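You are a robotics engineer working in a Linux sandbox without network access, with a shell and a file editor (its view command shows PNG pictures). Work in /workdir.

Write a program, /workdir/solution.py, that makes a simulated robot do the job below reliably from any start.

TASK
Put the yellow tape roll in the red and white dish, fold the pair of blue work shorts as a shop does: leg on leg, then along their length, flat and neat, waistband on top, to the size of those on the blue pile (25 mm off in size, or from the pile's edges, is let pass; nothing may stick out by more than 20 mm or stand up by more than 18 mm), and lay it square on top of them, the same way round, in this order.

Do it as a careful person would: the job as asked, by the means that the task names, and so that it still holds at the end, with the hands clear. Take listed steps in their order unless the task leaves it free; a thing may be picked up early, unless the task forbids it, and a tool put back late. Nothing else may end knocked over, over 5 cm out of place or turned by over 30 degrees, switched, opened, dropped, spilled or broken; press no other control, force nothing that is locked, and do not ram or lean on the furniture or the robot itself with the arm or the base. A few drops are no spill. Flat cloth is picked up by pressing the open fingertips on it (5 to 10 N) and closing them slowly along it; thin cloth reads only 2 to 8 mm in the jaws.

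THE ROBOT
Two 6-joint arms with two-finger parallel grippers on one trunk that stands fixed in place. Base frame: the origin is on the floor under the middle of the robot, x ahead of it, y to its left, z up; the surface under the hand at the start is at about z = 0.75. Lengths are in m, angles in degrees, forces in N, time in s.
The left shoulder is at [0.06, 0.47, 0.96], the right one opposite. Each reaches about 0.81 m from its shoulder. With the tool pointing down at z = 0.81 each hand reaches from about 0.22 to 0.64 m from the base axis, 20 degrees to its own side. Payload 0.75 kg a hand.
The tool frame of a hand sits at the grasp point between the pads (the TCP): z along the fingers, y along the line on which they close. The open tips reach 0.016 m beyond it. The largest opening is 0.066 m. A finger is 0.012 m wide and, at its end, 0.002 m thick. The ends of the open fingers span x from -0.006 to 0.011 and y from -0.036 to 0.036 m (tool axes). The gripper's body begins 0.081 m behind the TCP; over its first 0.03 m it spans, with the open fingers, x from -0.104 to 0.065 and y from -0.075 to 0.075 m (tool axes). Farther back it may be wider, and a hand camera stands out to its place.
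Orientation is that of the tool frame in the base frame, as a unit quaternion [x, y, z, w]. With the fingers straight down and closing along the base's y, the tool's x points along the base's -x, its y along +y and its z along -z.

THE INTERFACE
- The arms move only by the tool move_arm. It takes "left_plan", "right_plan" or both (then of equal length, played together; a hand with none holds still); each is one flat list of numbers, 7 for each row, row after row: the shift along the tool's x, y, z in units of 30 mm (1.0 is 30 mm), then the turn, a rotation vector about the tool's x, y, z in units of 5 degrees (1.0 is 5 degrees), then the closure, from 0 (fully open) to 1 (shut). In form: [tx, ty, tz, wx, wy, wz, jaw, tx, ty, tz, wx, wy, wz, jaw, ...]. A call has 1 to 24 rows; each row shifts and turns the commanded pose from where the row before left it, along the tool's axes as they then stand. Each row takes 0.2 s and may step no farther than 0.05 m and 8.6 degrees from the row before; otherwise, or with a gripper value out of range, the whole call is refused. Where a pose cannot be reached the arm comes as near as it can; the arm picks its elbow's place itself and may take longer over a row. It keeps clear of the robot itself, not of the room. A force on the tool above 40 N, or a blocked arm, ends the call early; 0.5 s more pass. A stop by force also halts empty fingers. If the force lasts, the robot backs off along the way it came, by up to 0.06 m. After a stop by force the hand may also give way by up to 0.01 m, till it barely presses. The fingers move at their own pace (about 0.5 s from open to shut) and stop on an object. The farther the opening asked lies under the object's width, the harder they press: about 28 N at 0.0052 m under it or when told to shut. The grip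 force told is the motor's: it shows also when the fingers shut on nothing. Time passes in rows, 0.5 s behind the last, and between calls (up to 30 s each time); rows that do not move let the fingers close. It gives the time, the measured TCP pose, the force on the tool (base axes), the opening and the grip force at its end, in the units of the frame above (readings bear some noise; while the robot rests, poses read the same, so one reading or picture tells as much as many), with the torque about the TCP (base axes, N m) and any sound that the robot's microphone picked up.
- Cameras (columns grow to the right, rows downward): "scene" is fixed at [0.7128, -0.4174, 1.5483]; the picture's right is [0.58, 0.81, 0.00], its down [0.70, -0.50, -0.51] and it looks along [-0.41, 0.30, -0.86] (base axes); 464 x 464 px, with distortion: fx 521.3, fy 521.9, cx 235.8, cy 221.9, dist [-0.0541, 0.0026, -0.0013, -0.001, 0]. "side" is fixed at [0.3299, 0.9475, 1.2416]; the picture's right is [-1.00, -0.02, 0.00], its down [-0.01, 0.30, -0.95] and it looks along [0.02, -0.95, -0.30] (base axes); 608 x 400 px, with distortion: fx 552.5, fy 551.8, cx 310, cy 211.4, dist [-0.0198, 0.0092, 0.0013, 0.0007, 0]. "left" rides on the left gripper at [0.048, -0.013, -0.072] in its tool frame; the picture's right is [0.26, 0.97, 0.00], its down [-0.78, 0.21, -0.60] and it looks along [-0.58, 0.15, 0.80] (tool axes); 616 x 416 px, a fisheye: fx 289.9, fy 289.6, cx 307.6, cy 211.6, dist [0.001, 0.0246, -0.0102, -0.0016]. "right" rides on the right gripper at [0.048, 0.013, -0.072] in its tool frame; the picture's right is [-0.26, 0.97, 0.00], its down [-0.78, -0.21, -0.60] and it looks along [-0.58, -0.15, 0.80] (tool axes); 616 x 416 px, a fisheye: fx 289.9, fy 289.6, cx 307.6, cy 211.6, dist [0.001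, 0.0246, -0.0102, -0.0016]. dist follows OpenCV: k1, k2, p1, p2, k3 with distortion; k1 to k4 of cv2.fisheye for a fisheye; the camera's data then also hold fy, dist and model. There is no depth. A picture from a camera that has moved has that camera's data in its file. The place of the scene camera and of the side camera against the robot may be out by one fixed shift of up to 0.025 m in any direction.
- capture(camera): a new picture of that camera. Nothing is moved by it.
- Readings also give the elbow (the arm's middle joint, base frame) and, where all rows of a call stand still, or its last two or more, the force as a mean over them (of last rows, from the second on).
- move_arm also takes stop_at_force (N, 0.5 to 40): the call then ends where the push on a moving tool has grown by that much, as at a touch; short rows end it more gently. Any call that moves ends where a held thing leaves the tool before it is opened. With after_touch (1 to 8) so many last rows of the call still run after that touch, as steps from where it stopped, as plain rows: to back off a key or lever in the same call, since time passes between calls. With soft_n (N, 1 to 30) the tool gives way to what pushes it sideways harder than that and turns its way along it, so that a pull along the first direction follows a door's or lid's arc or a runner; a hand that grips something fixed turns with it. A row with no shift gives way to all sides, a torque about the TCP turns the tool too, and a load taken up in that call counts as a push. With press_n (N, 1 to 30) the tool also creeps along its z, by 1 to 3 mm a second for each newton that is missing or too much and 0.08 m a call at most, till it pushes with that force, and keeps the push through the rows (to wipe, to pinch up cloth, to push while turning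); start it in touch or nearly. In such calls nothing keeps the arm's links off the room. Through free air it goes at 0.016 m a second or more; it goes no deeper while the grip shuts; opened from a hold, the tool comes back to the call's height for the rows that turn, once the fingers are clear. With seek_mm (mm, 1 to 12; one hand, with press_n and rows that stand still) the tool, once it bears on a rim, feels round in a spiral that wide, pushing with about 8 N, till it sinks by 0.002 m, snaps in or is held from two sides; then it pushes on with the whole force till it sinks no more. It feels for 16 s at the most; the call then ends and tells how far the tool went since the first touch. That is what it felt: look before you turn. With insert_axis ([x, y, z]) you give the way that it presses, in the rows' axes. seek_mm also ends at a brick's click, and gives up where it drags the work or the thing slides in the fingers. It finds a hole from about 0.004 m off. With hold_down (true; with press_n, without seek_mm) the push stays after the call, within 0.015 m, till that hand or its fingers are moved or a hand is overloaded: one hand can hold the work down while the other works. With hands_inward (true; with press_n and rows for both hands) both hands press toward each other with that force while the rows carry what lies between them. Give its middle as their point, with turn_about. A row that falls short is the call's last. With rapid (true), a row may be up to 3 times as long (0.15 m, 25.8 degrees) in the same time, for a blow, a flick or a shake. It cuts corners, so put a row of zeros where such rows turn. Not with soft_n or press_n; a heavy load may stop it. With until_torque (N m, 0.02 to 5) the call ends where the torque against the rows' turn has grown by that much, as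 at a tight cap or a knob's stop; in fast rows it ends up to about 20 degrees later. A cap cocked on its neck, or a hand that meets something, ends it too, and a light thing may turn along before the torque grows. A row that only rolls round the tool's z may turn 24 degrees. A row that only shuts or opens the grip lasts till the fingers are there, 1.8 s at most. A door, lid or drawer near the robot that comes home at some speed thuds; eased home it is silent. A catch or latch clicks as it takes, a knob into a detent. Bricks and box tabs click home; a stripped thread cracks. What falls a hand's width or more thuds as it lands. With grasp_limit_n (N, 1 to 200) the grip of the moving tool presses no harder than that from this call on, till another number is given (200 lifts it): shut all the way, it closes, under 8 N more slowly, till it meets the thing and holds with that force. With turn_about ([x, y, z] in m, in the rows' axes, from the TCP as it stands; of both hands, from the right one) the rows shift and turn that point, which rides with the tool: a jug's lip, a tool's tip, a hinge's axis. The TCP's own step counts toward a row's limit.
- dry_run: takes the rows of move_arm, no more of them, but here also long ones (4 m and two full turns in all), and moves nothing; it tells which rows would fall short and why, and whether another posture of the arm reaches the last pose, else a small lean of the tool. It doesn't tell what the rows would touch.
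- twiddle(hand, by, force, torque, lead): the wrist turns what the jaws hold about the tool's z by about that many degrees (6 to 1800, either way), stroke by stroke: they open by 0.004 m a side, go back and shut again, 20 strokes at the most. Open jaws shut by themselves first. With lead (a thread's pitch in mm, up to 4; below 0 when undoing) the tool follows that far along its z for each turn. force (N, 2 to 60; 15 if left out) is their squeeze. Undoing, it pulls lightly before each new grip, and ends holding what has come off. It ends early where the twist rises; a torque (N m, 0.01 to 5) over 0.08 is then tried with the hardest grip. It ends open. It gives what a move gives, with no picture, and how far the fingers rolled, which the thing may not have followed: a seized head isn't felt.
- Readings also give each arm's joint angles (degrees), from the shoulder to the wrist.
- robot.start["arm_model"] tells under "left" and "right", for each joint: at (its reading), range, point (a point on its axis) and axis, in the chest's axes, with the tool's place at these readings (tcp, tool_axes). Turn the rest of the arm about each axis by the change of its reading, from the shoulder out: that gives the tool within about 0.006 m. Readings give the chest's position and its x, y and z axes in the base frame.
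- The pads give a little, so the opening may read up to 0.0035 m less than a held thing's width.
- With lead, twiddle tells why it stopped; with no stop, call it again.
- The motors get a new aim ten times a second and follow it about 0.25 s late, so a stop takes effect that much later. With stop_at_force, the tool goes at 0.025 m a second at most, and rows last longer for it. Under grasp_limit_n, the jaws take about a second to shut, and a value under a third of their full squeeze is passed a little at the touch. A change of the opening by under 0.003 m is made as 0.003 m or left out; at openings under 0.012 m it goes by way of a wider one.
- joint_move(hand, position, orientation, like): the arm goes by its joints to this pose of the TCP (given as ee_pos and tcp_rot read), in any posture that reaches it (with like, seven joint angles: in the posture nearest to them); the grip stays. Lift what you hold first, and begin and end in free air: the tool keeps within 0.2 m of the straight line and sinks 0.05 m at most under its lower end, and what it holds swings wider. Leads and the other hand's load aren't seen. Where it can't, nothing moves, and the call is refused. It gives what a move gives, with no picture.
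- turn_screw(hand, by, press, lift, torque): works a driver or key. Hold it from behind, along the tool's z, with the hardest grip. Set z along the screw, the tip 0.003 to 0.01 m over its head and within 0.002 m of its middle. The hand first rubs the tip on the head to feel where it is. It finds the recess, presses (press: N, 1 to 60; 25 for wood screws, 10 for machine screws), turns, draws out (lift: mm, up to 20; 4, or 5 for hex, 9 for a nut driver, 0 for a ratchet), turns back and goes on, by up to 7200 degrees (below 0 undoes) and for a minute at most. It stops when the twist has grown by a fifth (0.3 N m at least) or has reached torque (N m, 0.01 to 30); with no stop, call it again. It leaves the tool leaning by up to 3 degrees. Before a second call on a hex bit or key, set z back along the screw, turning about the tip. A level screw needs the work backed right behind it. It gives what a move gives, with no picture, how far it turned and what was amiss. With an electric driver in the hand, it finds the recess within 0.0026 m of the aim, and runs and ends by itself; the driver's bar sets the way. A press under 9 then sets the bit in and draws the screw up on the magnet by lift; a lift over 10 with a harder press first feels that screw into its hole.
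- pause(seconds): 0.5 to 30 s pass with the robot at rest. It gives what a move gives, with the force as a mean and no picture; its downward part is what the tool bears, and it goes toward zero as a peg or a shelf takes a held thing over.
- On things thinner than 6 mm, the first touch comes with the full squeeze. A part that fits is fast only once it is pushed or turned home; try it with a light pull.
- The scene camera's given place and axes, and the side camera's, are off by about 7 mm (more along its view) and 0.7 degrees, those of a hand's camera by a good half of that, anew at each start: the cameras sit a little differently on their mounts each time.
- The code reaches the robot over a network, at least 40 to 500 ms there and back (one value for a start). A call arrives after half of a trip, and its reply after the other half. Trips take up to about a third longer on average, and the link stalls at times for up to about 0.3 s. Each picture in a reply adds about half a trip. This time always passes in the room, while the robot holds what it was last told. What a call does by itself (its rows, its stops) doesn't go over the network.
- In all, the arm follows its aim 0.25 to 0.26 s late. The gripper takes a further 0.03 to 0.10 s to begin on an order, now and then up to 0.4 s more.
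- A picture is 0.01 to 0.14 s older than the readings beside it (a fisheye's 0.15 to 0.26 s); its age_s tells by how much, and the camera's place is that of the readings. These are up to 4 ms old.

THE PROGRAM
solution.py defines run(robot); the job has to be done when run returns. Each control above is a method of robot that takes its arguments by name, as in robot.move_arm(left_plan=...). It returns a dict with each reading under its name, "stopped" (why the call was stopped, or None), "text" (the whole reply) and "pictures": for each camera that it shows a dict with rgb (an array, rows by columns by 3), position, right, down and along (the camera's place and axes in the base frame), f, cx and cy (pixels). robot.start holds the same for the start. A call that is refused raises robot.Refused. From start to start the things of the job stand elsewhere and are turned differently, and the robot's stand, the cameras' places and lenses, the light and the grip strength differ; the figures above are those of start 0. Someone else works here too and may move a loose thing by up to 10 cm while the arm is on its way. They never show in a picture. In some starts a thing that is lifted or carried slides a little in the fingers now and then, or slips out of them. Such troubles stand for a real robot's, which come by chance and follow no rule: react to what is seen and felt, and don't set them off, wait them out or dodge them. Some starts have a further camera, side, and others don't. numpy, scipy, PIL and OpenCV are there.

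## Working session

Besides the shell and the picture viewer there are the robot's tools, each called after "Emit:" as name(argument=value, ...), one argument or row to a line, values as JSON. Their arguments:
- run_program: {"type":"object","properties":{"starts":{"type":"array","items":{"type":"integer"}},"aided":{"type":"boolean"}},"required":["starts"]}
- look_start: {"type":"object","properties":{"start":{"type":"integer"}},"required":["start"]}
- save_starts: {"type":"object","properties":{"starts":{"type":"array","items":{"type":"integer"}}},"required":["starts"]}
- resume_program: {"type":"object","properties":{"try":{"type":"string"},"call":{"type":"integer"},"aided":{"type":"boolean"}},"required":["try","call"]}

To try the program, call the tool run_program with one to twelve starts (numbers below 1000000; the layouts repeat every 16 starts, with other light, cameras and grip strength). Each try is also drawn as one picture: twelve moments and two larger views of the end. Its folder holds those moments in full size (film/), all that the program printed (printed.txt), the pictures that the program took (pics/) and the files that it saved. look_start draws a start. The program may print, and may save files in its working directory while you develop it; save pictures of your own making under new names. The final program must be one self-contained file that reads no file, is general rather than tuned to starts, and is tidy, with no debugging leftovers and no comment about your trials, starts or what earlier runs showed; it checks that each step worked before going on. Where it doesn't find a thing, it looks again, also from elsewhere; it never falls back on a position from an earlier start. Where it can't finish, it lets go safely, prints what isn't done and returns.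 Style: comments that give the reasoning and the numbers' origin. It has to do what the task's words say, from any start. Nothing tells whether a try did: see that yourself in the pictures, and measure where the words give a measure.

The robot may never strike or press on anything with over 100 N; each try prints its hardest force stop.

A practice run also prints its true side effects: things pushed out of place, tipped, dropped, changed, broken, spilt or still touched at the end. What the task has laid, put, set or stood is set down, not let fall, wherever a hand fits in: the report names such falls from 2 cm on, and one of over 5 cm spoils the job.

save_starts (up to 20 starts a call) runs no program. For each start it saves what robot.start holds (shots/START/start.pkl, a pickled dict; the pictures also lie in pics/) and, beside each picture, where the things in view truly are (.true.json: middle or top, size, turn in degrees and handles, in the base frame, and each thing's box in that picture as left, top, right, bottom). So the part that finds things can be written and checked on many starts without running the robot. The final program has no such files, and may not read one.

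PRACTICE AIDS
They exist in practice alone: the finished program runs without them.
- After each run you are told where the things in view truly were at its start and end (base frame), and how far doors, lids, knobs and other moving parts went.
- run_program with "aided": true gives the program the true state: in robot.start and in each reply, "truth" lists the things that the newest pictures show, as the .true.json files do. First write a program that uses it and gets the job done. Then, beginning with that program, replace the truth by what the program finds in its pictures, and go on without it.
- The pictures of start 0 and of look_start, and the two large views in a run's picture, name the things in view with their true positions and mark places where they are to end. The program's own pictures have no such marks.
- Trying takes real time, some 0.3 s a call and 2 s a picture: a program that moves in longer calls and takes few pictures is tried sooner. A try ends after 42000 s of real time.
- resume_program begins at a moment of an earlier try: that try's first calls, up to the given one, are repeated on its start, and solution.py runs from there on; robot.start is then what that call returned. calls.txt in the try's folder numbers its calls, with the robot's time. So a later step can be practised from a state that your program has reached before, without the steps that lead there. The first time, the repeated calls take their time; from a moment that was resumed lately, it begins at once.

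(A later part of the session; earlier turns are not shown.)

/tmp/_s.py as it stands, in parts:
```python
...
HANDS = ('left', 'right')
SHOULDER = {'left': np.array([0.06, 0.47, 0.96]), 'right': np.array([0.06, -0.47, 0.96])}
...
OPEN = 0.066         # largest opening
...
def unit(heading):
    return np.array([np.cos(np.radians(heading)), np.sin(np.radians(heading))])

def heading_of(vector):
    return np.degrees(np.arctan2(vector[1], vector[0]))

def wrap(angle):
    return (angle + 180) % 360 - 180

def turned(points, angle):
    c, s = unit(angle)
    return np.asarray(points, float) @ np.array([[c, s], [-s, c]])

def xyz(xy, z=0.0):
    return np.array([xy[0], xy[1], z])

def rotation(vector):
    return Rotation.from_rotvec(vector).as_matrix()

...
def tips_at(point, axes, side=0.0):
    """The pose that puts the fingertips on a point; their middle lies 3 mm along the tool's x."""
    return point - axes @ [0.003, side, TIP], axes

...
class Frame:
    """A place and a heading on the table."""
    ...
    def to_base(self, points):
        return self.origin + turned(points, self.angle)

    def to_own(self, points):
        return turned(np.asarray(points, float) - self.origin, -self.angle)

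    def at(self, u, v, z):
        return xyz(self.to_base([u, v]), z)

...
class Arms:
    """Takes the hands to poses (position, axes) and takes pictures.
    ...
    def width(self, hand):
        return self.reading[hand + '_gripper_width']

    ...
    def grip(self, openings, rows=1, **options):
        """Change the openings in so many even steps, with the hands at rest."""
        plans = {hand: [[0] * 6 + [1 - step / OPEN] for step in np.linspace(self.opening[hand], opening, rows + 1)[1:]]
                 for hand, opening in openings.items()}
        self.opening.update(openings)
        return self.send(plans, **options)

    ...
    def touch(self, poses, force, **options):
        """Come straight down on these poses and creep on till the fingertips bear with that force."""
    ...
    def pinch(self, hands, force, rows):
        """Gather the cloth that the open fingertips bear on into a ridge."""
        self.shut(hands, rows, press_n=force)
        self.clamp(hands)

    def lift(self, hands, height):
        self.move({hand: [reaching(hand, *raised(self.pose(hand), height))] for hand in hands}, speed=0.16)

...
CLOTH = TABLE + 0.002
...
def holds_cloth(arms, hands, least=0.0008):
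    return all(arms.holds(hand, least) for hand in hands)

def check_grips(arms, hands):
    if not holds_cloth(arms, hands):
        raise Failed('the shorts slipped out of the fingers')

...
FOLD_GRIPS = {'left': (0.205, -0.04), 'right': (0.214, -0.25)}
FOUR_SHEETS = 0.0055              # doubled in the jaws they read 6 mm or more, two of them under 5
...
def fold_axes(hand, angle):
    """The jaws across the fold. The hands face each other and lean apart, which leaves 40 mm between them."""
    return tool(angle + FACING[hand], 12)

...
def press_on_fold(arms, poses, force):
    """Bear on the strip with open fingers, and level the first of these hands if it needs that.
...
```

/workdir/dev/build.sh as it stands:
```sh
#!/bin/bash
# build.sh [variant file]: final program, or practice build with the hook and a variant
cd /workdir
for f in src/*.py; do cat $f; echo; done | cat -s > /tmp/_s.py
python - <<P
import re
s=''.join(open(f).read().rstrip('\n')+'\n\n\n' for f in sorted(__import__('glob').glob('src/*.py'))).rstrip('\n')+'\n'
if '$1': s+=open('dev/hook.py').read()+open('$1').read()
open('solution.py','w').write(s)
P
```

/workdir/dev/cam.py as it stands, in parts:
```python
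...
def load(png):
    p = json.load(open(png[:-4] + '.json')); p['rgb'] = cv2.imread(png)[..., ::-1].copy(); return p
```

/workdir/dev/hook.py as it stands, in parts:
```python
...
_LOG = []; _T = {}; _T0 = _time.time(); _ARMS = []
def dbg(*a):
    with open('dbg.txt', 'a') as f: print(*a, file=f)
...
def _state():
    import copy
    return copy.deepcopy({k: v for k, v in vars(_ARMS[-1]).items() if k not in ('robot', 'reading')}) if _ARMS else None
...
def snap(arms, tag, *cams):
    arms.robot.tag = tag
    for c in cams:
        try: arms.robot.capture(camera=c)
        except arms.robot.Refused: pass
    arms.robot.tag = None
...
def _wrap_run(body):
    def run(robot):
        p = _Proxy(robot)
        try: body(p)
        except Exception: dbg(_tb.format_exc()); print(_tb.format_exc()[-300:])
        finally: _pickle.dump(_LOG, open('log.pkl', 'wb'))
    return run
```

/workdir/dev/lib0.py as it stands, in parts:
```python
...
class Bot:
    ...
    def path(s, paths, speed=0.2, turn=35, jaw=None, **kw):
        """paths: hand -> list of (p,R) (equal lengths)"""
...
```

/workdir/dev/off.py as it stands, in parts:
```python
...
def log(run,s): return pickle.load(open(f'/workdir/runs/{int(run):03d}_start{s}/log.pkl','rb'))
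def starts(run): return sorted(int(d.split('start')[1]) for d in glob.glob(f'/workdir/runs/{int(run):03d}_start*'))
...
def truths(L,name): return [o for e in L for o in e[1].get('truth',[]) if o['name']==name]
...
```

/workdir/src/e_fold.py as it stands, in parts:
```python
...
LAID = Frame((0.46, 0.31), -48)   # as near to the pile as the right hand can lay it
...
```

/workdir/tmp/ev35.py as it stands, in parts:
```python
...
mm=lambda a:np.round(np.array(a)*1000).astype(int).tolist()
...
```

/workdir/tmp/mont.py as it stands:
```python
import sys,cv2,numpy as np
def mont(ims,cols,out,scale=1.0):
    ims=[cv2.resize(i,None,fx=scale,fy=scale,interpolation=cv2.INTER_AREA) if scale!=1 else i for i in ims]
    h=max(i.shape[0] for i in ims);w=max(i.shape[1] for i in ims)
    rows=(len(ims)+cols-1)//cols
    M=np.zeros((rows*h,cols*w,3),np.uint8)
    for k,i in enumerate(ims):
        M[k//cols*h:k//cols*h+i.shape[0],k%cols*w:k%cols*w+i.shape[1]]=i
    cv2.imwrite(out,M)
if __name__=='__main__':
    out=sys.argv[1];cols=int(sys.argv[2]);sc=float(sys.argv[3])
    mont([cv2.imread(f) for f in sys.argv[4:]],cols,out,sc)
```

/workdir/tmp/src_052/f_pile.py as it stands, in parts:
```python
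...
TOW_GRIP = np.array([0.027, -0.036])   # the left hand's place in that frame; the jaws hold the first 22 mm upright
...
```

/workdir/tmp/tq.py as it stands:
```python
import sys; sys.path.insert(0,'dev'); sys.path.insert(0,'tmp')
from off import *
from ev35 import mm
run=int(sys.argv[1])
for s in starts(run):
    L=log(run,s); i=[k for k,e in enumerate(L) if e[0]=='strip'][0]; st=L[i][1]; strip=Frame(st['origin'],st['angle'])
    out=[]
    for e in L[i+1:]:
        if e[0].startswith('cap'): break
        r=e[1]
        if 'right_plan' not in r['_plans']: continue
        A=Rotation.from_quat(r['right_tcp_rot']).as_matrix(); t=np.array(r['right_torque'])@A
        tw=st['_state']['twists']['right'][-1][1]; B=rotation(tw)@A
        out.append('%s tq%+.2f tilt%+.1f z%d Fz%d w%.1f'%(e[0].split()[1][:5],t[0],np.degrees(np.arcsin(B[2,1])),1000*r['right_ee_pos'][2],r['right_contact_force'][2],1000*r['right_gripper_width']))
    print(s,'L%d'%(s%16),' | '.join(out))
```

```bash
cd /workdir; sed -e "s/if e\[0\].startswith('cap'): break/if e[0].startswith('cap scene carry'): break\n        if e[0].startswith('cap'): continue/" -e "s/for s in starts(run)/for s in map(int,sys.argv[2:])/" tmp/tq.py > tmp/tq2.py; python3 tmp/tq2.py 53 193 | tr '|' '\n' | tail -19; python3 - <<'E'
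import pickle
for s in [180,196,212,228,244,260,276,292,308,324,340,356]:
    d=pickle.load(open(f'/workdir/shots/{s}/start.pkl','rb')); print(s,d['pictures']['scene']['position'],d['pictures']['scene']['f'])
E
```

```text
 touch tq-0.27 tilt-1.9 z768 Fz5 w3.8 
 touch tq-0.25 tilt-2.2 z768 Fz11 w3.8 
 pinch tq+0.06 tilt-2.8 z769 Fz10 w65.2 
 appro tq-0.22 tilt-1.5 z794 Fz2 w65.7 
 touch tq-0.09 tilt-0.8 z790 Fz0 w65.7 
 touch tq-0.40 tilt-1.5 z769 Fz7 w65.8 
 touch tq-0.63 tilt-2.0 z769 Fz13 w65.9 
 touch tq+0.17 tilt+1.9 z800 Fz0 w65.7 
 touch tq-0.23 tilt+1.1 z791 Fz2 w65.7 
 touch tq-0.37 tilt+0.5 z768 Fz9 w65.8 
 touch tq-0.67 tilt+0.3 z768 Fz16 w65.9 
 touch tq+0.22 tilt+3.8 z799 Fz-1 w65.7 
 touch tq-0.23 tilt+3.1 z788 Fz1 w65.7 
 touch tq-0.24 tilt+2.0 z770 Fz4 w65.7 
 touch tq-0.15 tilt+1.2 z768 Fz14 w65.7 
 pinch tq-0.18 tilt+1.0 z768 Fz12 w7.0 
 clamp tq-0.24 tilt+1.0 z768 Fz14 w7.0 
 lift: tq+0.23 tilt+3.1 z796 Fz-6 w6.9 
 carry tq+0.21 tilt-4.5 z918 Fz-6 w6.9
180 [ 0.6956 -0.5076  1.5354] 443.5
196 [0.7394 0.2532 1.471 ] 444.9
212 [0.6499 0.326  1.4732] 477.1
228 [0.6308 0.3502 1.4626] 490.6
244 [-0.5073 -0.4412  1.6673] 605.7
260 [0.6591 0.3589 1.4366] 483.0
276 [0.727  0.2292 1.4879] 438.3
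292 [0.6679 0.3223 1.4652] 471.5
308 [0.6381 0.3947 1.4123] 498.7
324 [0.4734 0.8362 1.4884] 605.7
340 [0.7308 0.3952 1.3361] 473.3
356 [0.7494 0.3831 1.333 ] 468.7
```

```bash
cd /workdir; cat > dev/g12.py <<'E'

_VAR = {(443.5, 0.70): (3, 0, (0, 0)), (444.9, 0.74): (3, 0, (0, -0.012)), (490.6, 0.63): (3, 0, (-0.01, 0)), (605.7, -0.51): (3, 0, (0, 0)),
        (477.1, 0.65): (3, 0, (0, -0.012)), (483.0, 0.66): (3, 0, (-0.01, 0)), (438.3, 0.73): (0, 0, (0, 0)), (471.5, 0.67): (0, 0, (0, -0.012)),
        (498.7, 0.64): (0, 0, (-0.01, 0)), (605.7, 0.47): (3, -0.011, (0, 0)), (473.3, 0.73): (3, -0.011, (0, 0)), (468.7, 0.75): (0, 0, (0, -0.012))}
_V = [None]
_send, _move = Arms.send, Arms.move
_TOW = [0]
def _caller(n=2):
    f = _inspect.currentframe()
    for _ in range(n): f = f.f_back
    return f
def _new_move(self, ways, speed=0.24, **k):
    f = _caller(); name = f.f_code.co_name
    _TOW[0] = name == 'draw_onto_pile' and speed < 0.06
    _move(self, ways, speed, **k); _TOW[0] = 0
    if name == 'carry': snap(self, 'carry', 'scene', 'right')
    if name == 'lift' and f.f_back.f_code.co_name == 'pinch_fold': snap(self, 'pinched', 'right', 'left', 'scene')
    if name == 'draw_onto_pile' and speed == 0.15: snap(self, 'tow', 'left')
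_new_move.__code__ = _new_move.__code__.replace(co_name='move')
def send(self, rows, **options):
    if not _TOW[0]: return _send(self, rows, **options)
    for first in range(0, len(rows['left']), 6):
        last = _send(self, {'left': rows['left'][first:first + 6]}, **options)
        if last is not None: return first + last
        snap(self, 'tow', 'left')
Arms.move, Arms.send = _new_move, send
_lp = lay_on_pile
def pinch_fold(arms, strip):
    _LOG.append(('strip', dict(origin=strip.origin, angle=strip.angle, _n=arms.robot.n, _state=_state())))
    level, dv, shift = _V[0]
    def pose(hand, level, shift):
        point = strip.at(*np.add(FOLD_GRIPS[hand], shift), CLOTH + 0.003)
        return tips_at(point + xyz(0.006 * unit(heading_of(SHOULDER[hand] - point))), fold_axes(hand, strip.angle) @ rotation(np.radians([-level, 0, 0])))
    poses = {'left': pose('left', 0, (0, 0)), 'right': pose('right', level, (0, dv))}
    for force in (8, 10, 12):
        press_on_fold(arms, poses, force)
        arms.pinch(poses, force, 3)
        arms.lift(poses, 0.03)
        wide = arms.width('right') > 0.0081 and force < 12
        poses = {hand: p for hand, p in poses.items() if not holds_cloth(arms, [hand], FOUR_SHEETS) or hand == 'right' and wide}
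        if not poses:
            return
        if force < 12:
            arms.touch(poses, force)
            arms.grip(dict.fromkeys(poses, OPEN), 3, press_n=force)
            if 'right' in poses: poses['right'] = pose('right', 3, np.add((0, dv), shift if wide else 0))
    check_grips(arms, HANDS)
def lay_on_pile(arms, pile, top):
    _LOG.append(('frames', dict(pile=(pile.origin, pile.angle), top=(top.origin, top.angle), _n=arms.robot.n, _state=_state()))); _lp(arms, pile, top)
_run = run
def _body(robot):
    p = robot.start['pictures']['scene']
    _V[0] = _VAR[min(_VAR, key=lambda k: abs(k[0] - p['f']) + 20 * abs(k[1] - p['position'][0]))]; dbg('variant', _V[0]); print(_V[0])
    _run(robot); snap(_ARMS[-1], 'end', 'left', 'scene')
run = _wrap_run(_body)
E
dev/build.sh dev/g12.py; python3 dev/mock.py 4 2>&1 | tail -8
```

```text
touch:671 left platform starts [4] e.g. [0.271 0.072 0.77 ]
touch:671 hands starts [4] e.g. 0.049
pinch_fold:1376 left platform starts [4] e.g. [0.271 0.072 0.77 ]
pinch_fold:1376 hands starts [4] e.g. 0.049
clamp:663 left platform starts [4] e.g. [0.271 0.072 0.77 ]
clamp:663 hands starts [4] e.g. 0.049
lift:686 hands starts [4] e.g. 0.039
carry:1106 hands starts [4] e.g. 0.048
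```

Emit:
run_program(
  starts=[180,196,212,228,244,260,276,292,308,324,340,356],
  aided=true,
)

```text
start 180: the program ran to its end; ended at 274 s after 186 calls; force stops 0; side effects: none; picture: runs/055_start180/film.png
truly, at the start (base frame, m): yellow tape roll middle [0.529, -0.353, 0.759], turned -111.0 degrees; pocket dish top [0.298, -0.395, 0.758], turned -80.0 degrees; pair of blue work shorts middle [0.461, 0.02, 0.753], its own corners (two of the hem, then the upper outer ends) [[0.223, 0.337, 0.756], [0.223, -0.297, 0.756], [0.703, -0.178, 0.757], [0.702, 0.214, 0.761]], the middle of its top edge [0.703, 0.02, 0.752], 100% lying open; red and white dish middle [0.298, -0.395, 0.767], turned -80.0 degrees
truly, at the end (base frame, m): yellow tape roll middle [0.293, -0.394, 0.767], turned -109.0 degrees; pocket dish top [0.298, -0.395, 0.758], turned -80.0 degrees; pair of blue work shorts middle [0.374, 0.539, 0.79], its own corners (two of the hem, then the upper outer ends) [[0.433, 0.357, 0.784], [0.452, 0.366, 0.789], [0.525, 0.482, 0.786], [0.524, 0.489, 0.798]], the middle of its top edge [0.524, 0.678, 0.785], 31% lying open; folded pair of blue work shorts middle [0.386, 0.521, 0.774], turned -89.0 degrees; folded pair of blue work shorts middle [0.381, 0.515, 0.758], turned -91.0 degrees; red and white dish middle [0.298, -0.395, 0.767], turned -80.0 degrees
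(3, 0, (0, 0))
The tape roll is in the dish and the shorts lie folded on the pile.

start 196: the program ran to its end; ended at 237 s after 196 calls; force stops 0; side effects: none; picture: runs/055_start196/film.png
truly, at the start (base frame, m): yellow tape roll middle [0.529, -0.353, 0.759], turned -111.0 degrees; pocket dish top [0.298, -0.395, 0.758], turned -80.0 degrees; pair of blue work shorts middle [0.461, 0.02, 0.753], its own corners (two of the hem, then the upper outer ends) [[0.223, 0.337, 0.756], [0.223, -0.297, 0.756], [0.703, -0.178, 0.757], [0.702, 0.215, 0.761]], the middle of its top edge [0.703, 0.02, 0.752], 100% lying open; red and white dish middle [0.298, -0.395, 0.767], turned -80.0 degrees
truly, at the end (base frame, m): yellow tape roll middle [0.286, -0.394, 0.767], turned -108.0 degrees; pocket dish top [0.296, -0.395, 0.758], turned -78.0 degrees; pair of blue work shorts middle [0.383, 0.543, 0.79], its own corners (two of the hem, then the upper outer ends) [[0.458, 0.368, 0.78], [0.476, 0.382, 0.79], [0.541, 0.508, 0.781], [0.53, 0.494, 0.791]], the middle of its top edge [0.519, 0.688, 0.799], 32% lying open; folded pair of blue work shorts middle [0.386, 0.521, 0.774], turned -89.0 degrees; folded pair of blue work shorts middle [0.381, 0.515, 0.758], turned -91.0 degrees; red and white dish middle [0.296, -0.395, 0.767], turned -78.0 degrees
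(3, 0, (0, -0.012))
The tape roll is in the dish and the shorts lie folded on the pile.

start 212: the program ran to its end; ended at 225 s after 185 calls; force stops 0; side effects: none; picture: runs/055_start212/film.png
truly, at the start (base frame, m): yellow tape roll middle [0.529, -0.353, 0.759], turned -111.0 degrees; pocket dish top [0.298, -0.395, 0.758], turned -80.0 degrees; pair of blue work shorts middle [0.461, 0.02, 0.753], its own corners (two of the hem, then the upper outer ends) [[0.223, 0.337, 0.756], [0.223, -0.297, 0.756], [0.703, -0.178, 0.757], [0.702, 0.214, 0.761]], the middle of its top edge [0.703, 0.02, 0.752], 100% lying open; red and white dish middle [0.298, -0.395, 0.767], turned -80.0 degrees
truly, at the end (base frame, m): yellow tape roll middle [0.289, -0.395, 0.767], turned -107.0 degrees; pocket dish top [0.298, -0.395, 0.758], turned -80.0 degrees; pair of blue work shorts middle [0.375, 0.539, 0.79], its own corners (two of the hem, then the upper outer ends) [[0.434, 0.356, 0.79], [0.461, 0.381, 0.79], [0.531, 0.498, 0.785], [0.526, 0.479, 0.793]], the middle of its top edge [0.522, 0.675, 0.794], 33% lying open; folded pair of blue work shorts middle [0.386, 0.521, 0.774], turned -89.0 degrees; folded pair of blue work shorts middle [0.381, 0.515, 0.758], turned -91.0 degrees; red and white dish middle [0.298, -0.395, 0.767], turned -80.0 degrees
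(3, 0, (0, -0.012))
The tape roll is in the dish and the shorts lie folded on the pile.

start 228: the program ran to its end; ended at 207 s after 168 calls; force stops 0; side effects: none; picture: runs/055_start228/film.png
truly, at the start (base frame, m): yellow tape roll middle [0.529, -0.353, 0.759], turned -111.0 degrees; pocket dish top [0.298, -0.395, 0.758], turned -80.0 degrees; pair of blue work shorts middle [0.461, 0.02, 0.753], its own corners (two of the hem, then the upper outer ends) [[0.223, 0.337, 0.756], [0.223, -0.297, 0.756], [0.703, -0.178, 0.757], [0.702, 0.215, 0.761]], the middle of its top edge [0.703, 0.02, 0.752], 100% lying open; red and white dish middle [0.298, -0.395, 0.767], turned -80.0 degrees
truly, at the end (base frame, m): yellow tape roll middle [0.289, -0.394, 0.767], turned -109.0 degrees; pocket dish top [0.298, -0.395, 0.758], turned -80.0 degrees; pair of blue work shorts middle [0.373, 0.547, 0.79], its own corners (two of the hem, then the upper outer ends) [[0.41, 0.362, 0.779], [0.451, 0.375, 0.79], [0.531, 0.498, 0.786], [0.528, 0.497, 0.796]], the middle of its top edge [0.523, 0.691, 0.791], 33% lying open; folded pair of blue work shorts middle [0.386, 0.521, 0.774], turned -89.0 degrees; folded pair of blue work shorts middle [0.381, 0.515, 0.758], turned -91.0 degrees; red and white dish middle [0.298, -0.395, 0.767], turned -80.0 degrees
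(3, 0, (-0.01, 0))
The tape roll is in the dish and the shorts lie folded on the pile.

start 244: the program ran to its end; ended at 217 s after 165 calls; force stops 0; side effects: none; picture: runs/055_start244/film.png
truly, at the start (base frame, m): yellow tape roll middle [0.529, -0.353, 0.759], turned -111.0 degrees; pocket dish top [0.298, -0.395, 0.758], turned -80.0 degrees; pair of blue work shorts middle [0.461, 0.02, 0.753], its own corners (two of the hem, then the upper outer ends) [[0.223, 0.337, 0.756], [0.223, -0.297, 0.756], [0.703, -0.178, 0.757], [0.702, 0.215, 0.761]], the middle of its top edge [0.703, 0.02, 0.752], 100% lying open; red and white dish middle [0.298, -0.395, 0.767], turned -80.0 degrees
truly, at the end (base frame, m): yellow tape roll middle [0.29, -0.398, 0.767], turned -109.0 degrees; pocket dish top [0.298, -0.395, 0.758], turned -80.0 degrees; pair of blue work shorts middle [0.377, 0.542, 0.79], its own corners (two of the hem, then the upper outer ends) [[0.431, 0.353, 0.774], [0.463, 0.371, 0.781], [0.527, 0.498, 0.784], [0.529, 0.491, 0.796]], the middle of its top edge [0.518, 0.686, 0.795], 32% lying open; folded pair of blue work shorts middle [0.386, 0.521, 0.774], turned -89.0 degrees; folded pair of blue work shorts middle [0.381, 0.515, 0.758], turned -91.0 degrees; red and white dish middle [0.298, -0.395, 0.767], turned -80.0 degrees
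(3, 0, (0, 0))
The tape roll is in the dish and the shorts lie folded on the pile.

start 260: the program ran to its end; ended at 220 s after 184 calls; force stops 0; side effects: none; picture: runs/055_start260/film.png
truly, at the start (base frame, m): yellow tape roll middle [0.529, -0.353, 0.759], turned -111.0 degrees; pocket dish top [0.298, -0.395, 0.758], turned -80.0 degrees; pair of blue work shorts middle [0.461, 0.02, 0.753], its own corners (two of the hem, then the upper outer ends) [[0.223, 0.337, 0.756], [0.223, -0.297, 0.756], [0.703, -0.178, 0.757], [0.702, 0.215, 0.761]], the middle of its top edge [0.703, 0.02, 0.752], 100% lying open; red and white dish middle [0.298, -0.395, 0.767], turned -80.0 degrees
truly, at the end (base frame, m): yellow tape roll middle [0.287, -0.398, 0.767], turned -111.0 degrees; pocket dish top [0.295, -0.396, 0.758], turned -80.0 degrees; pair of blue work shorts middle [0.376, 0.545, 0.79], its own corners (two of the hem, then the upper outer ends) [[0.422, 0.367, 0.79], [0.454, 0.372, 0.788], [0.53, 0.486, 0.786], [0.52, 0.495, 0.797]], the middle of its top edge [0.523, 0.684, 0.786], 31% lying open; folded pair of blue work shorts middle [0.386, 0.521, 0.774], turned -89.0 degrees; folded pair of blue work shorts middle [0.381, 0.515, 0.758], turned -91.0 degrees; red and white dish middle [0.295, -0.396, 0.767], turned -80.0 degrees
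(3, 0, (-0.01, 0))
The tape roll is in the dish and the shorts lie folded on the pile.

start 276: the program ran to its end; ended at 262 s after 163 calls; force stops 0; side effects: none; picture: runs/055_start276/film.png
truly, at the start (base frame, m): yellow tape roll middle [0.529, -0.353, 0.759], turned -111.0 degrees; pocket dish top [0.298, -0.395, 0.758], turned -80.0 degrees; pair of blue work shorts middle [0.461, 0.02, 0.753], its own corners (two of the hem, then the upper outer ends) [[0.223, 0.337, 0.756], [0.223, -0.297, 0.756], [0.703, -0.178, 0.757], [0.702, 0.214, 0.761]], the middle of its top edge [0.703, 0.02, 0.752], 100% lying open; red and white dish middle [0.298, -0.395, 0.767], turned -80.0 degrees
truly, at the end (base frame, m): yellow tape roll middle [0.29, -0.399, 0.767], turned -109.0 degrees; pocket dish top [0.298, -0.395, 0.758], turned -80.0 degrees; pair of blue work shorts middle [0.382, 0.546, 0.79], its own corners (two of the hem, then the upper outer ends) [[0.443, 0.356, 0.783], [0.455, 0.367, 0.783], [0.543, 0.516, 0.781], [0.535, 0.508, 0.795]], the middle of its top edge [0.519, 0.703, 0.793], 32% lying open; folded pair of blue work shorts middle [0.386, 0.521, 0.774], turned -89.0 degrees; folded pair of blue work shorts middle [0.381, 0.515, 0.758], turned -91.0 degrees; red and white dish middle [0.298, -0.395, 0.767], turned -80.0 degrees
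(0, 0, (0, 0))
The tape roll is in the dish and the shorts lie folded on the pile.

start 292: the program ran to its end; ended at 245 s after 166 calls; force stops 0; side effects: none; picture: runs/055_start292/film.png
truly, at the start (base frame, m): yellow tape roll middle [0.529, -0.353, 0.759], turned -111.0 degrees; pocket dish top [0.298, -0.395, 0.758], turned -80.0 degrees; pair of blue work shorts middle [0.461, 0.02, 0.753], its own corners (two of the hem, then the upper outer ends) [[0.223, 0.337, 0.756], [0.223, -0.297, 0.756], [0.703, -0.178, 0.757], [0.702, 0.214, 0.761]], the middle of its top edge [0.703, 0.02, 0.752], 100% lying open; red and white dish middle [0.298, -0.395, 0.767], turned -80.0 degrees
truly, at the end (base frame, m): yellow tape roll middle [0.289, -0.397, 0.767], turned -101.0 degrees; pocket dish top [0.298, -0.395, 0.758], turned -80.0 degrees; pair of blue work shorts middle [0.373, 0.544, 0.79], its own corners (two of the hem, then the upper outer ends) [[0.423, 0.373, 0.783], [0.455, 0.371, 0.786], [0.533, 0.484, 0.786], [0.518, 0.489, 0.799]], the middle of its top edge [0.523, 0.68, 0.786], 32% lying open; folded pair of blue work shorts middle [0.386, 0.521, 0.774], turned -89.0 degrees; folded pair of blue work shorts middle [0.381, 0.515, 0.758], turned -91.0 degrees; red and white dish middle [0.298, -0.395, 0.767], turned -80.0 degrees
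(0, 0, (0, -0.012))
The tape roll is in the dish and the shorts lie folded on the pile.

start 308: the program ran to its end; ended at 265 s after 163 calls; force stops 0; side effects: none; picture: runs/055_start308/film.png
truly, at the start (base frame, m): yellow tape roll middle [0.529, -0.353, 0.759], turned -111.0 degrees; pocket dish top [0.298, -0.395, 0.758], turned -80.0 degrees; pair of blue work shorts middle [0.461, 0.02, 0.753], its own corners (two of the hem, then the upper outer ends) [[0.223, 0.337, 0.756], [0.223, -0.297, 0.756], [0.703, -0.178, 0.757], [0.702, 0.214, 0.761]], the middle of its top edge [0.703, 0.02, 0.752], 100% lying open; red and white dish middle [0.298, -0.395, 0.767], turned -80.0 degrees
truly, at the end (base frame, m): yellow tape roll middle [0.292, -0.394, 0.767], turned -101.0 degrees; pocket dish top [0.298, -0.395, 0.758], turned -80.0 degrees; pair of blue work shorts middle [0.387, 0.553, 0.791], its own corners (two of the hem, then the upper outer ends) [[0.449, 0.367, 0.773], [0.484, 0.39, 0.772], [0.545, 0.53, 0.775], [0.54, 0.532, 0.806]], the middle of its top edge [0.506, 0.717, 0.783], 32% lying open; folded pair of blue work shorts middle [0.381, 0.524, 0.774], turned -88.0 degrees; folded pair of blue work shorts middle [0.381, 0.515, 0.758], turned -91.0 degrees; red and white dish middle [0.298, -0.395, 0.767], turned -80.0 degrees
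(0, 0, (-0.01, 0))
The tape roll is in the dish and the shorts lie folded on the pile.

start 324: the program ran to its end; ended at 212 s after 163 calls; force stops 0; side effects: none; picture: runs/055_start324/film.png
truly, at the start (base frame, m): yellow tape roll middle [0.529, -0.353, 0.759], turned -111.0 degrees; pocket dish top [0.298, -0.395, 0.758], turned -80.0 degrees; pair of blue work shorts middle [0.461, 0.02, 0.753], its own corners (two of the hem, then the upper outer ends) [[0.223, 0.337, 0.756], [0.223, -0.297, 0.756], [0.703, -0.178, 0.757], [0.702, 0.215, 0.761]], the middle of its top edge [0.703, 0.02, 0.752], 100% lying open; red and white dish middle [0.298, -0.395, 0.767], turned -80.0 degrees
truly, at the end (base frame, m): yellow tape roll middle [0.289, -0.391, 0.767], turned -106.0 degrees; pocket dish top [0.298, -0.395, 0.758], turned -79.0 degrees; pair of blue work shorts middle [0.369, 0.531, 0.79], its own corners (two of the hem, then the upper outer ends) [[0.415, 0.346, 0.772], [0.445, 0.366, 0.79], [0.527, 0.477, 0.785], [0.518, 0.465, 0.795]], the middle of its top edge [0.526, 0.658, 0.804], 33% lying open; folded pair of blue work shorts middle [0.386, 0.521, 0.774], turned -89.0 degrees; folded pair of blue work shorts middle [0.381, 0.515, 0.758], turned -91.0 degrees; red and white dish middle [0.298, -0.395, 0.767], turned -79.0 degrees
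(3, -0.011, (0, 0))
The tape roll is in the dish and the shorts lie folded on the pile.

start 340: the program ran to its end; ended at 222 s after 164 calls; force stops 0; side effects: none; picture: runs/055_start340/film.png
truly, at the start (base frame, m): yellow tape roll middle [0.529, -0.353, 0.759], turned -111.0 degrees; pocket dish top [0.298, -0.395, 0.758], turned -80.0 degrees; pair of blue work shorts middle [0.461, 0.02, 0.753], its own corners (two of the hem, then the upper outer ends) [[0.223, 0.337, 0.756], [0.223, -0.297, 0.756], [0.703, -0.178, 0.757], [0.702, 0.215, 0.761]], the middle of its top edge [0.703, 0.02, 0.752], 100% lying open; red and white dish middle [0.298, -0.395, 0.767], turned -80.0 degrees
truly, at the end (base frame, m): yellow tape roll middle [0.29, -0.397, 0.767], turned -105.0 degrees; pocket dish top [0.298, -0.395, 0.758], turned -80.0 degrees; pair of blue work shorts middle [0.369, 0.534, 0.79], its own corners (two of the hem, then the upper outer ends) [[0.407, 0.353, 0.766], [0.447, 0.367, 0.788], [0.529, 0.484, 0.784], [0.513, 0.47, 0.799]], the middle of its top edge [0.519, 0.662, 0.805], 32% lying open; folded pair of blue work shorts middle [0.386, 0.521, 0.774], turned -89.0 degrees; folded pair of blue work shorts middle [0.381, 0.515, 0.758], turned -91.0 degrees; red and white dish middle [0.298, -0.395, 0.767], turned -80.0 degrees
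(3, -0.011, (0, 0))
The tape roll is in the dish and the shorts lie folded on the pile.

start 356: the program ran to its end; ended at 246 s after 203 calls; force stops 0; side effects: none; picture: runs/055_start356/film.png
truly, at the start (base frame, m): yellow tape roll middle [0.529, -0.353, 0.759], turned -111.0 degrees; pocket dish top [0.298, -0.395, 0.758], turned -80.0 degrees; pair of blue work shorts middle [0.461, 0.02, 0.753], its own corners (two of the hem, then the upper outer ends) [[0.223, 0.337, 0.756], [0.223, -0.297, 0.756], [0.703, -0.178, 0.757], [0.702, 0.214, 0.761]], the middle of its top edge [0.703, 0.02, 0.752], 100% lying open; red and white dish middle [0.298, -0.395, 0.767], turned -80.0 degrees
truly, at the end (base frame, m): yellow tape roll middle [0.29, -0.395, 0.767], turned -105.0 degrees; pocket dish top [0.298, -0.395, 0.758], turned -80.0 degrees; pair of blue work shorts middle [0.369, 0.54, 0.79], its own corners (two of the hem, then the upper outer ends) [[0.404, 0.361, 0.781], [0.437, 0.364, 0.786], [0.529, 0.493, 0.786], [0.519, 0.478, 0.794]], the middle of its top edge [0.524, 0.672, 0.795], 32% lying open; folded pair of blue work shorts middle [0.386, 0.521, 0.774], turned -89.0 degrees; folded pair of blue work shorts middle [0.381, 0.515, 0.758], turned -91.0 degrees; red and white dish middle [0.298, -0.395, 0.767], turned -80.0 degrees
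(0, 0, (0, -0.012))
The tape roll is in the dish and the shorts lie folded on the pile.
```

```bash
cd /workdir; dev/build.sh; python3 tmp/fin.py 55 | grep -v find_s | cut -c1-250; python3 tmp/sl.py 55 | cut -c1-150 | awk '/^==/{print substr($0,1,24); n=0; next} /pinched/{print; next} {n++; if(n==2) print}'
```

```text
== 180  (3, 0, (0, 0)) pile moved [0, 0] 0.0 fit err [1, 1] 0.2 
   ext [[202, -315, 7], [280, -4, 3], [12, -5, 15], [3, -275, 9]] hemL,R [183, -323, 2] [202, -315, 7] waistR,L [277, -200, 4] [276, -193, 16] neck [280, -4, 3]
== 196  (3, 0, (0, -0.012)) pile moved [0, 0] 0.0 fit err [2, 3] -0.3 
   ext [[227, -299, 8], [275, 11, 10], [11, -13, 11], [19, -288, 10]] hemL,R [208, -313, -2] [227, -299, 8] waistR,L [294, -174, -1] [283, -188, 9] neck [275, 6, 17]
== 212  (3, 0, (0, -0.012)) pile moved [0, 0] 0.0 fit err [5, 1] 0.1 
   ext [[212, -300, 8], [278, 1, 6], [15, -7, 17], [8, -292, 2]] hemL,R [184, -324, 8] [212, -300, 8] waistR,L [284, -184, 3] [278, -203, 11] neck [278, -7, 12]
== 228  (3, 0, (-0.01, 0)) pile moved [0, 0] 0.0 fit err [4, 6] 0.0 
   ext [[201, -306, 8], [279, 9, 9], [10, 3, 16], [0, -273, 3]] hemL,R [160, -318, -3] [201, -306, 8] waistR,L [284, -184, 4] [281, -185, 14] neck [279, 9, 9]
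== 244  (3, 0, (0, 0)) pile moved [0, 0] 0.0 fit err [-3, 3] -0.2 
   ext [[213, -310, -1], [274, 4, 13], [14, -12, 9], [19, -292, 1]] hemL,R [181, -327, -8] [213, -310, -1] waistR,L [280, -184, 2] [281, -191, 14] neck [274, 4, 13]
== 260  (3, 0, (-0.01, 0)) pile moved [0, 0] 0.0 fit err [5, 4] 0.1 
   ext [[204, -309, 6], [279, 2, 4], [16, 2, 14], [-1, -268, 11]] hemL,R [172, -313, 8] [204, -309, 6] waistR,L [282, -196, 4] [273, -187, 15] neck [279, 2, 4]
== 276  (0, 0, (0, 0)) pile moved [0, 0] 0.0 fit err [3, 3] -0.3 
   ext [[205, -314, 1], [275, 21, 11], [12, -14, 16], [23, -292, 2]] hemL,R [193, -324, 1] [205, -314, 1] waistR,L [296, -166, -1] [288, -174, 13] neck [275, 21, 11]
== 292  (0, 0, (0, -0.012)) pile moved [0, 0] 0.0 fit err [4, 1] -0.4 
   ext [[205, -310, 4], [279, -2, 4], [8, -4, 13], [-10, -261, 11]] hemL,R [173, -307, 1] [205, -310, 4] waistR,L [285, -198, 4] [270, -193, 17] neck [279, -2, 4]
== 308  (0, 0, (-0.01, 0)) pile moved [-5, 3] 1.0 fit err [1, 1] 0.4 
   ext [[237, -296, -10], [271, 30, 1], [18, -9, 11], [39, -291, 9]] hemL,R [201, -318, -9] [237, -296, -10] waistR,L [303, -158, -7] [298, -156, 24] neck [271, 30, 1]
== 324  (3, -0.011, (0, 0)) pile moved [0, 0] 0.0 fit err [-2, 0] 0.3 
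   ext [[282, -19, 13], [19, -9, 18], [0, -299, 2], [195, -315, 8]] hemL,R [165, -334, -10] [195, -315, 8] waistR,L [279, -205, 3] [270, -217, 13] neck [281, -24, 22]
== 340  (3, -0.011, (0, 0)) pile moved [0, 0] 0.0 fit err [0, 2] -0.2 
   ext [[197, -314, 6], [277, -14, 15], [10, -15, 8], [-12, -280, 15]] hemL,R [157, -327, -16] [197, -314, 6] waistR,L [281, -198, 2] [265, -212, 17] neck [274, -20, 23]
== 356  (0, 0, (0, -0.012)) pile moved [0, 0] 0.0 fit err [-2, 1] 0.1 
   ext [[187, -316, 4], [281, -4, 5], [10, 0, 17], [-6, -277, 14]] hemL,R [154, -319, -1] [187, -316, 4] waistR,L [281, -189, 4] [271, -204, 12] neck [280, -10, 13]
== 180 L4 strength 23 tw
  pinched w 6.8 8.2 g 17 17 gap 198 at [[203, -49], [224, -246]] moved [[57, -17], [59, -17], [-18, 5], [-20, 3]]
  pinched w 6.8 7.4 g 17 18 gap 194 at [[202, -53], [225, -245]] moved [[81, -27], [89, -24], [-32, -8], [-33, -9]]
  carry w 6.2 7.2 g 20 17 gap 186 hem-R [188, 196] waist-R [263, 259]
== 196 L4 strength 33 tw
  pinched w 7.5 8.7 g 18 18 gap 208 at [[206, -39], [224, -246]] moved [[46, -5], [49, -8], [-24, 7], [-28, 3]]
  pinched w 7.5 8.4 g 19 19 gap 221 at [[205, -41], [209, -262]] moved [[34, -2], [39, -2], [-34, 0], [-41, -9]]
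  pinched w 7.5 7.2 g 19 22 gap 218 at [[203, -42], [221, -259]] moved [[63, -17], [69, -14], [-40, -7], [-49, -17]]
  carry w 7.0 6.4 g 19 30 gap 210 hem-R [184, 189] waist-R [268, 247]
== 212 L4 strength 34 tw
  pinched w 6.4 8.9 g 26 23 gap 209 at [[206, -35], [223, -243]] moved [[50, -9], [50, -9], [-23, 1], [-27, -4]]
  pinched w 6.4 6.7 g 27 28 gap 219 at [[204, -39], [218, -257]] moved [[39, -5], [44, -2], [-29, -3], [-34, -9]]
  carry w 6.2 6.6 g 20 27 gap 211 hem-R [191, 197] waist-R [284, 263]
== 228 L4 strength 24 tw
  pinched w 6.5 8.0 g 20 18 gap 197 at [[203, -51], [219, -247]] moved [[47, -11], [48, -14], [-25, 0], [-26, 0]]
  carry w 6.5 7.6 g 19 19 gap 186 hem-R [180, 208] waist-R [288, 281]
== 244 L4 strength 22 tw
  pinched w 7.7 6.8 g 16 16 gap 209 at [[207, -37], [221, -245]] moved [[38, 0], [37, 0], [-24, 12], [-26, 12]]
  carry w 7.4 6.8 g 16 16 gap 202 hem-R [195, 214] waist-R [280, 277]
== 260 L4 strength 33 tw
  pinched w 6.9 8.9 g 19 18 gap 213 at [[205, -35], [224, -247]] moved [[44, -5], [35, -2], [-21, 0], [-26, -2]]
  pinched w 6.9 7.3 g 19 27 gap 210 at [[203, -38], [216, -247]] moved [[60, 0], [50, -6], [-30, -3], [-35, -6]]
  carry w 5.6 6.9 g 17 25 gap 205 hem-R [174, 203] waist-R [285, 272]
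== 276 L4 strength 33 tw
  pinched w 7.8 6.7 g 24 26 gap 212 at [[208, -38], [221, -249]] moved [[43, -2], [46, -5], [-16, 20], [-23, 14]]
  carry w 6.7 6.1 g 27 24 gap 203 hem-R [195, 208] waist-R [302, 281]
== 292 L4 strength 30 tw
  pinched w 7.5 7.5 g 23 24 gap 201 at [[202, -47], [219, -248]] moved [[38, -4], [28, -6], [-12, 8], [-15, 10]]
  carry w 6.4 6.1 g 26 25 gap 194 hem-R [196, 226] waist-R [298, 278]
== 308 L4 strength 33 tw
  pinched w 9.1 7.2 g 18 26 gap 211 at [[209, -38], [223, -248]] moved [[41, 4], [36, -7], [-16, 10], [-21, 13]]
  carry w 6.1 6.1 g 18 22 gap 205 hem-R [196, 225] waist-R [297, 280]
== 324 L4 strength 20 tw
  pinched w 7.8 7.5 g 15 16 gap 221 at [[204, -38], [220, -258]] moved [[37, -5], [38, -7], [-19, 8], [-24, 4]]
  carry w 7.1 6.6 g 16 18 gap 215 hem-R [192, 212] waist-R [298, 281]
== 340 L4 strength 33 tw
  pinched w 7.2 6.7 g 25 21 gap 225 at [[207, -37], [218, -261]] moved [[30, 1], [27, 4], [-19, 7], [-26, 7]]
  carry w 6.8 6.0 g 23 20 gap 221 hem-R [190, 216] waist-R [302, 277]
== 356 L4 strength 32 tw
  pinched w 6.6 5.1 g 23 28 gap 204 at [[208, -46], [222, -249]] moved [[45, -9], [42, -10], [-10, 16], [-14, 9]]
  pinched w 6.6 11.4 g 22 22 gap 196 at [[207, -50], [216, -245]] moved [[39, 8], [33, -1], [-26, 2], [-32, -9]]
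  pinched w 6.6 9.9 g 23 22 gap 207 at [[206, -50], [219, -257]] moved [[46, -2], [41, -6], [-30, -4], [-37, -15]]
  carry w 5.9 9.2 g 29 21 gap 201 hem-R [173, 201] waist-R [279, 261]
```

```bash
cd /workdir; cat > tmp/an.py <<'E'
import sys; sys.path.insert(0,'dev'); sys.path.insert(0,'tmp')
from off import *
from ev35 import mm
exec(open('src/c_arms.py').read()+open('src/d_tape.py').read()+open('src/e_fold.py').read()+open('src/f_pile.py').read())
IDEAL=np.array([(0.180,-0.317),(0.202,-0.31),(0.278,-0.194),(0.278,-0.194),(0.278,0)])
def rows(runs=(53,55)):
  for run in runs:
    for s in starts(run):
        if run==53 and s in(180,196,228): continue
        L=log(run,s); i=[k for k,e in enumerate(L) if e[0]=='frames'][0]; f=L[i][1]
        P=[o for o in truths(L,'folded pair of blue work shorts') if o['centre'][2]>0.77]
        p=Frame(np.array(P[-1]['centre'][:2])+turned([-0.139,0.1585],P[-1]['yaw']+90),P[-1]['yaw']+90)
        top=Frame(*f['top']); pile=Frame(*f['pile'])
        tr=lambda e:[o for o in e[1].get('truth',[]) if o['name'].startswith('pair')]
        e0=[e for e in L[:i] if e[0].startswith('cap') and tr(e)][-1]
        seq=[e0]+[e for e in L[i:] if e[0].startswith('cap left') and tr(e)]
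        st=[e for e in L if e[0]=='strip'][0][1]; strip=Frame(st['origin'],st['angle'])
        pin=[e for e in L if e[0].startswith('cap scene pinched')][-1][1]['state']
        yield run,s,p,pile,top,strip,pin,[(e[0],np.array(e[1]['state']['left_ee_pos']),np.array(tr(e)[0]['own_corners']+[tr(e)[0]['neck']]),e,tr(e)[0]) for e in seq]
if __name__=='__main__':
  for run,s,p,pile,top,strip,pin,seq in rows():
    start=seq[0][1][:2]; neck=np.array([0.278,0])
    skew=heading_of(top.to_base(neck)-start)-heading_of(neck-TOW_GRIP)-LAID.angle
    def ang(h,q,base): return [wrap(heading_of(q[k,:2]-h[:2])-heading_of(IDEAL[k]-TOW_GRIP)-base) for k in range(5)]
    a0=ang(*seq[0][1:3],LAID.angle); tow=[x for x in seq if 'tow' in x[0]]
    fin=seq[-1][2]; a1=ang(p.to_base(TOW_GRIP),fin,p.angle)
    print(run,s,'Lv%4d'%mm(strip.to_own(pin['left_ee_pos'][:2]))[1],'skew%5.1f'%skew,'laid',np.round(a0).astype(int),'tow',np.round([np.mean(ang(x[1],x[2],p.angle)) for x in tow]).astype(int),'end',np.round(a1).astype(int),'%.1f'%np.mean(a1))
E
python3 tmp/an.py
```

```text
53 101 Lv -40 skew -2.9 laid [-8  0  1  1 -2] tow [-61 -51 -35 -21 -13  -9  -4  -2  -3] end [-5 -1 -2  0 -5] -2.7
53 104 Lv -47 skew -0.7 laid [ 1  5 -1  0  0] tow [-64 -51 -34 -20 -13  -8  -3  -2  -3] end [ 4  6 -2 -1 -1] 1.0
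53 118 Lv -36 skew  1.8 laid [-6 -1  4 -4 -3] tow [-58 -45 -28 -14  -6  -2   4   2   1] end [ 0  1  4 -4 -3] -0.4
53 125 Lv -36 skew  2.9 laid [0 1 3 0 0] tow [-60 -48 -30 -16  -8  -4   2   1   1] end [ 1  0  1 -3 -1] -0.2
53 193 Lv -40 skew -3.3 laid [-5  3 -3 -3 -3] tow [-64 -52 -36 -22 -15 -10  -5  -2  -3] end [-1  4 -5 -5 -4] -2.1
53 203 Lv -39 skew -1.8 laid [-2  0 -2 -1 -1] tow [-63 -51 -36 -23 -17 -13  -6  -3  -2] end [ 3  3  0 -2  0] 0.8
53 212 Lv -36 skew  3.2 laid [-5  2  7  5  7] tow [-58 -45 -29 -16 -10  -7  -1   0   0] end [0 3 5 2 2] 2.3
53 244 Lv -37 skew  4.2 laid [-2  2  7  4  7] tow [-51 -37 -20  -8  -5  -1   4   3   3] end [3 5 7 4 5] 5.0
53 260 Lv -36 skew  4.1 laid [-6 -2  9  4  6] tow [-59 -47 -31 -18 -11  -8  -2  -1  -1] end [-2 -1  6  0  0] 0.6
55 180 Lv -53 skew -4.9 laid [-5 -5 -5 -4 -3] tow [-59 -46 -32 -20 -14 -10  -4  -3  -3] end [ 0  0 -1  0 -1] -0.5
55 196 Lv -42 skew -5.3 laid [-5 -4 -3 -5 -2] tow [-59 -46 -31 -19 -14  -9  -3  -1] end [5 5 5 1 1] 3.4
55 212 Lv -39 skew -4.0 laid [-6 -3  0 -3 -2] tow [-60 -47 -32 -19 -14 -10  -4  -2  -2] end [ 0  2  2 -1 -2] 0.3
55 228 Lv -51 skew  0.1 laid [-8 -4  2  2  3] tow [-59 -47 -31 -17 -11  -7  -1   0  -1] end [-3  0  2  2  2] 0.6
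55 244 Lv -37 skew  2.5 laid [-5  0  4  3  5] tow [-56 -42 -27 -15 -11  -6  -1  -1  -1] end [-1  2  2  1  1] 0.9
55 260 Lv -38 skew  0.6 laid [-8 -3  2  2  2] tow [-60 -47 -30 -16 -10  -6  -1  -1  -2] end [-1  0  0  1  0] 0.2
55 276 Lv -38 skew  5.3 laid [-7 -8  6  5  8] tow [-55 -41 -25 -13  -8  -4   1   1   1] end [1 0 6 4 5] 3.4
55 292 Lv -47 skew  0.9 laid [-7  0  3  3  3] tow [-60 -48 -31 -18 -11  -7  -2  -1  -1] end [ 0  1  0 -1  0] -0.1
55 308 Lv -38 skew  3.8 laid [-7  1  5  5  6] tow [-53 -38 -21  -7  -3   0   5   5   4] end [3 6 8 8 7] 6.6
55 324 Lv -38 skew -0.0 laid [-3  0  4  2  2] tow [-59 -48 -32 -19 -12  -8  -3  -2  -2] end [-4 -1 -2 -4 -5] -3.3
55 340 Lv -37 skew  2.1 laid [-4  2  7  3  4] tow [-60 -46 -32 -20 -14 -10  -5  -4  -4] end [-4 -1  0 -4 -4] -2.9
55 356 Lv -50 skew -4.5 laid [-6 -5  0 -2 -2] tow [-58 -45 -31 -19 -14  -9  -3  -2  -2] end [-4 -3  1 -2 -2] -2.1
```

```bash
cd /workdir; cat > tmp/tw.py <<'E'
import sys; sys.path.insert(0,'dev'); sys.path.insert(0,'tmp')
from off import *
from mont import mont
run,s=int(sys.argv[1]),int(sys.argv[2]); L=log(run,s); ims=[]
for e in L:
    if e[0] in('cap left tow','cap left end'):
        im=e[1]['pictures']['left']['rgb'][::-1,::-1,::-1].copy(); ims.append(cv2.resize(np.clip(255*(im/255.)**0.8,0,255).astype(np.uint8),None,fx=0.7,fy=0.7))
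print(len(ims)); mont(ims[-12:],4,'tmp/m.png')
E
python3 tmp/tw.py 55 308
```

```text
10
```

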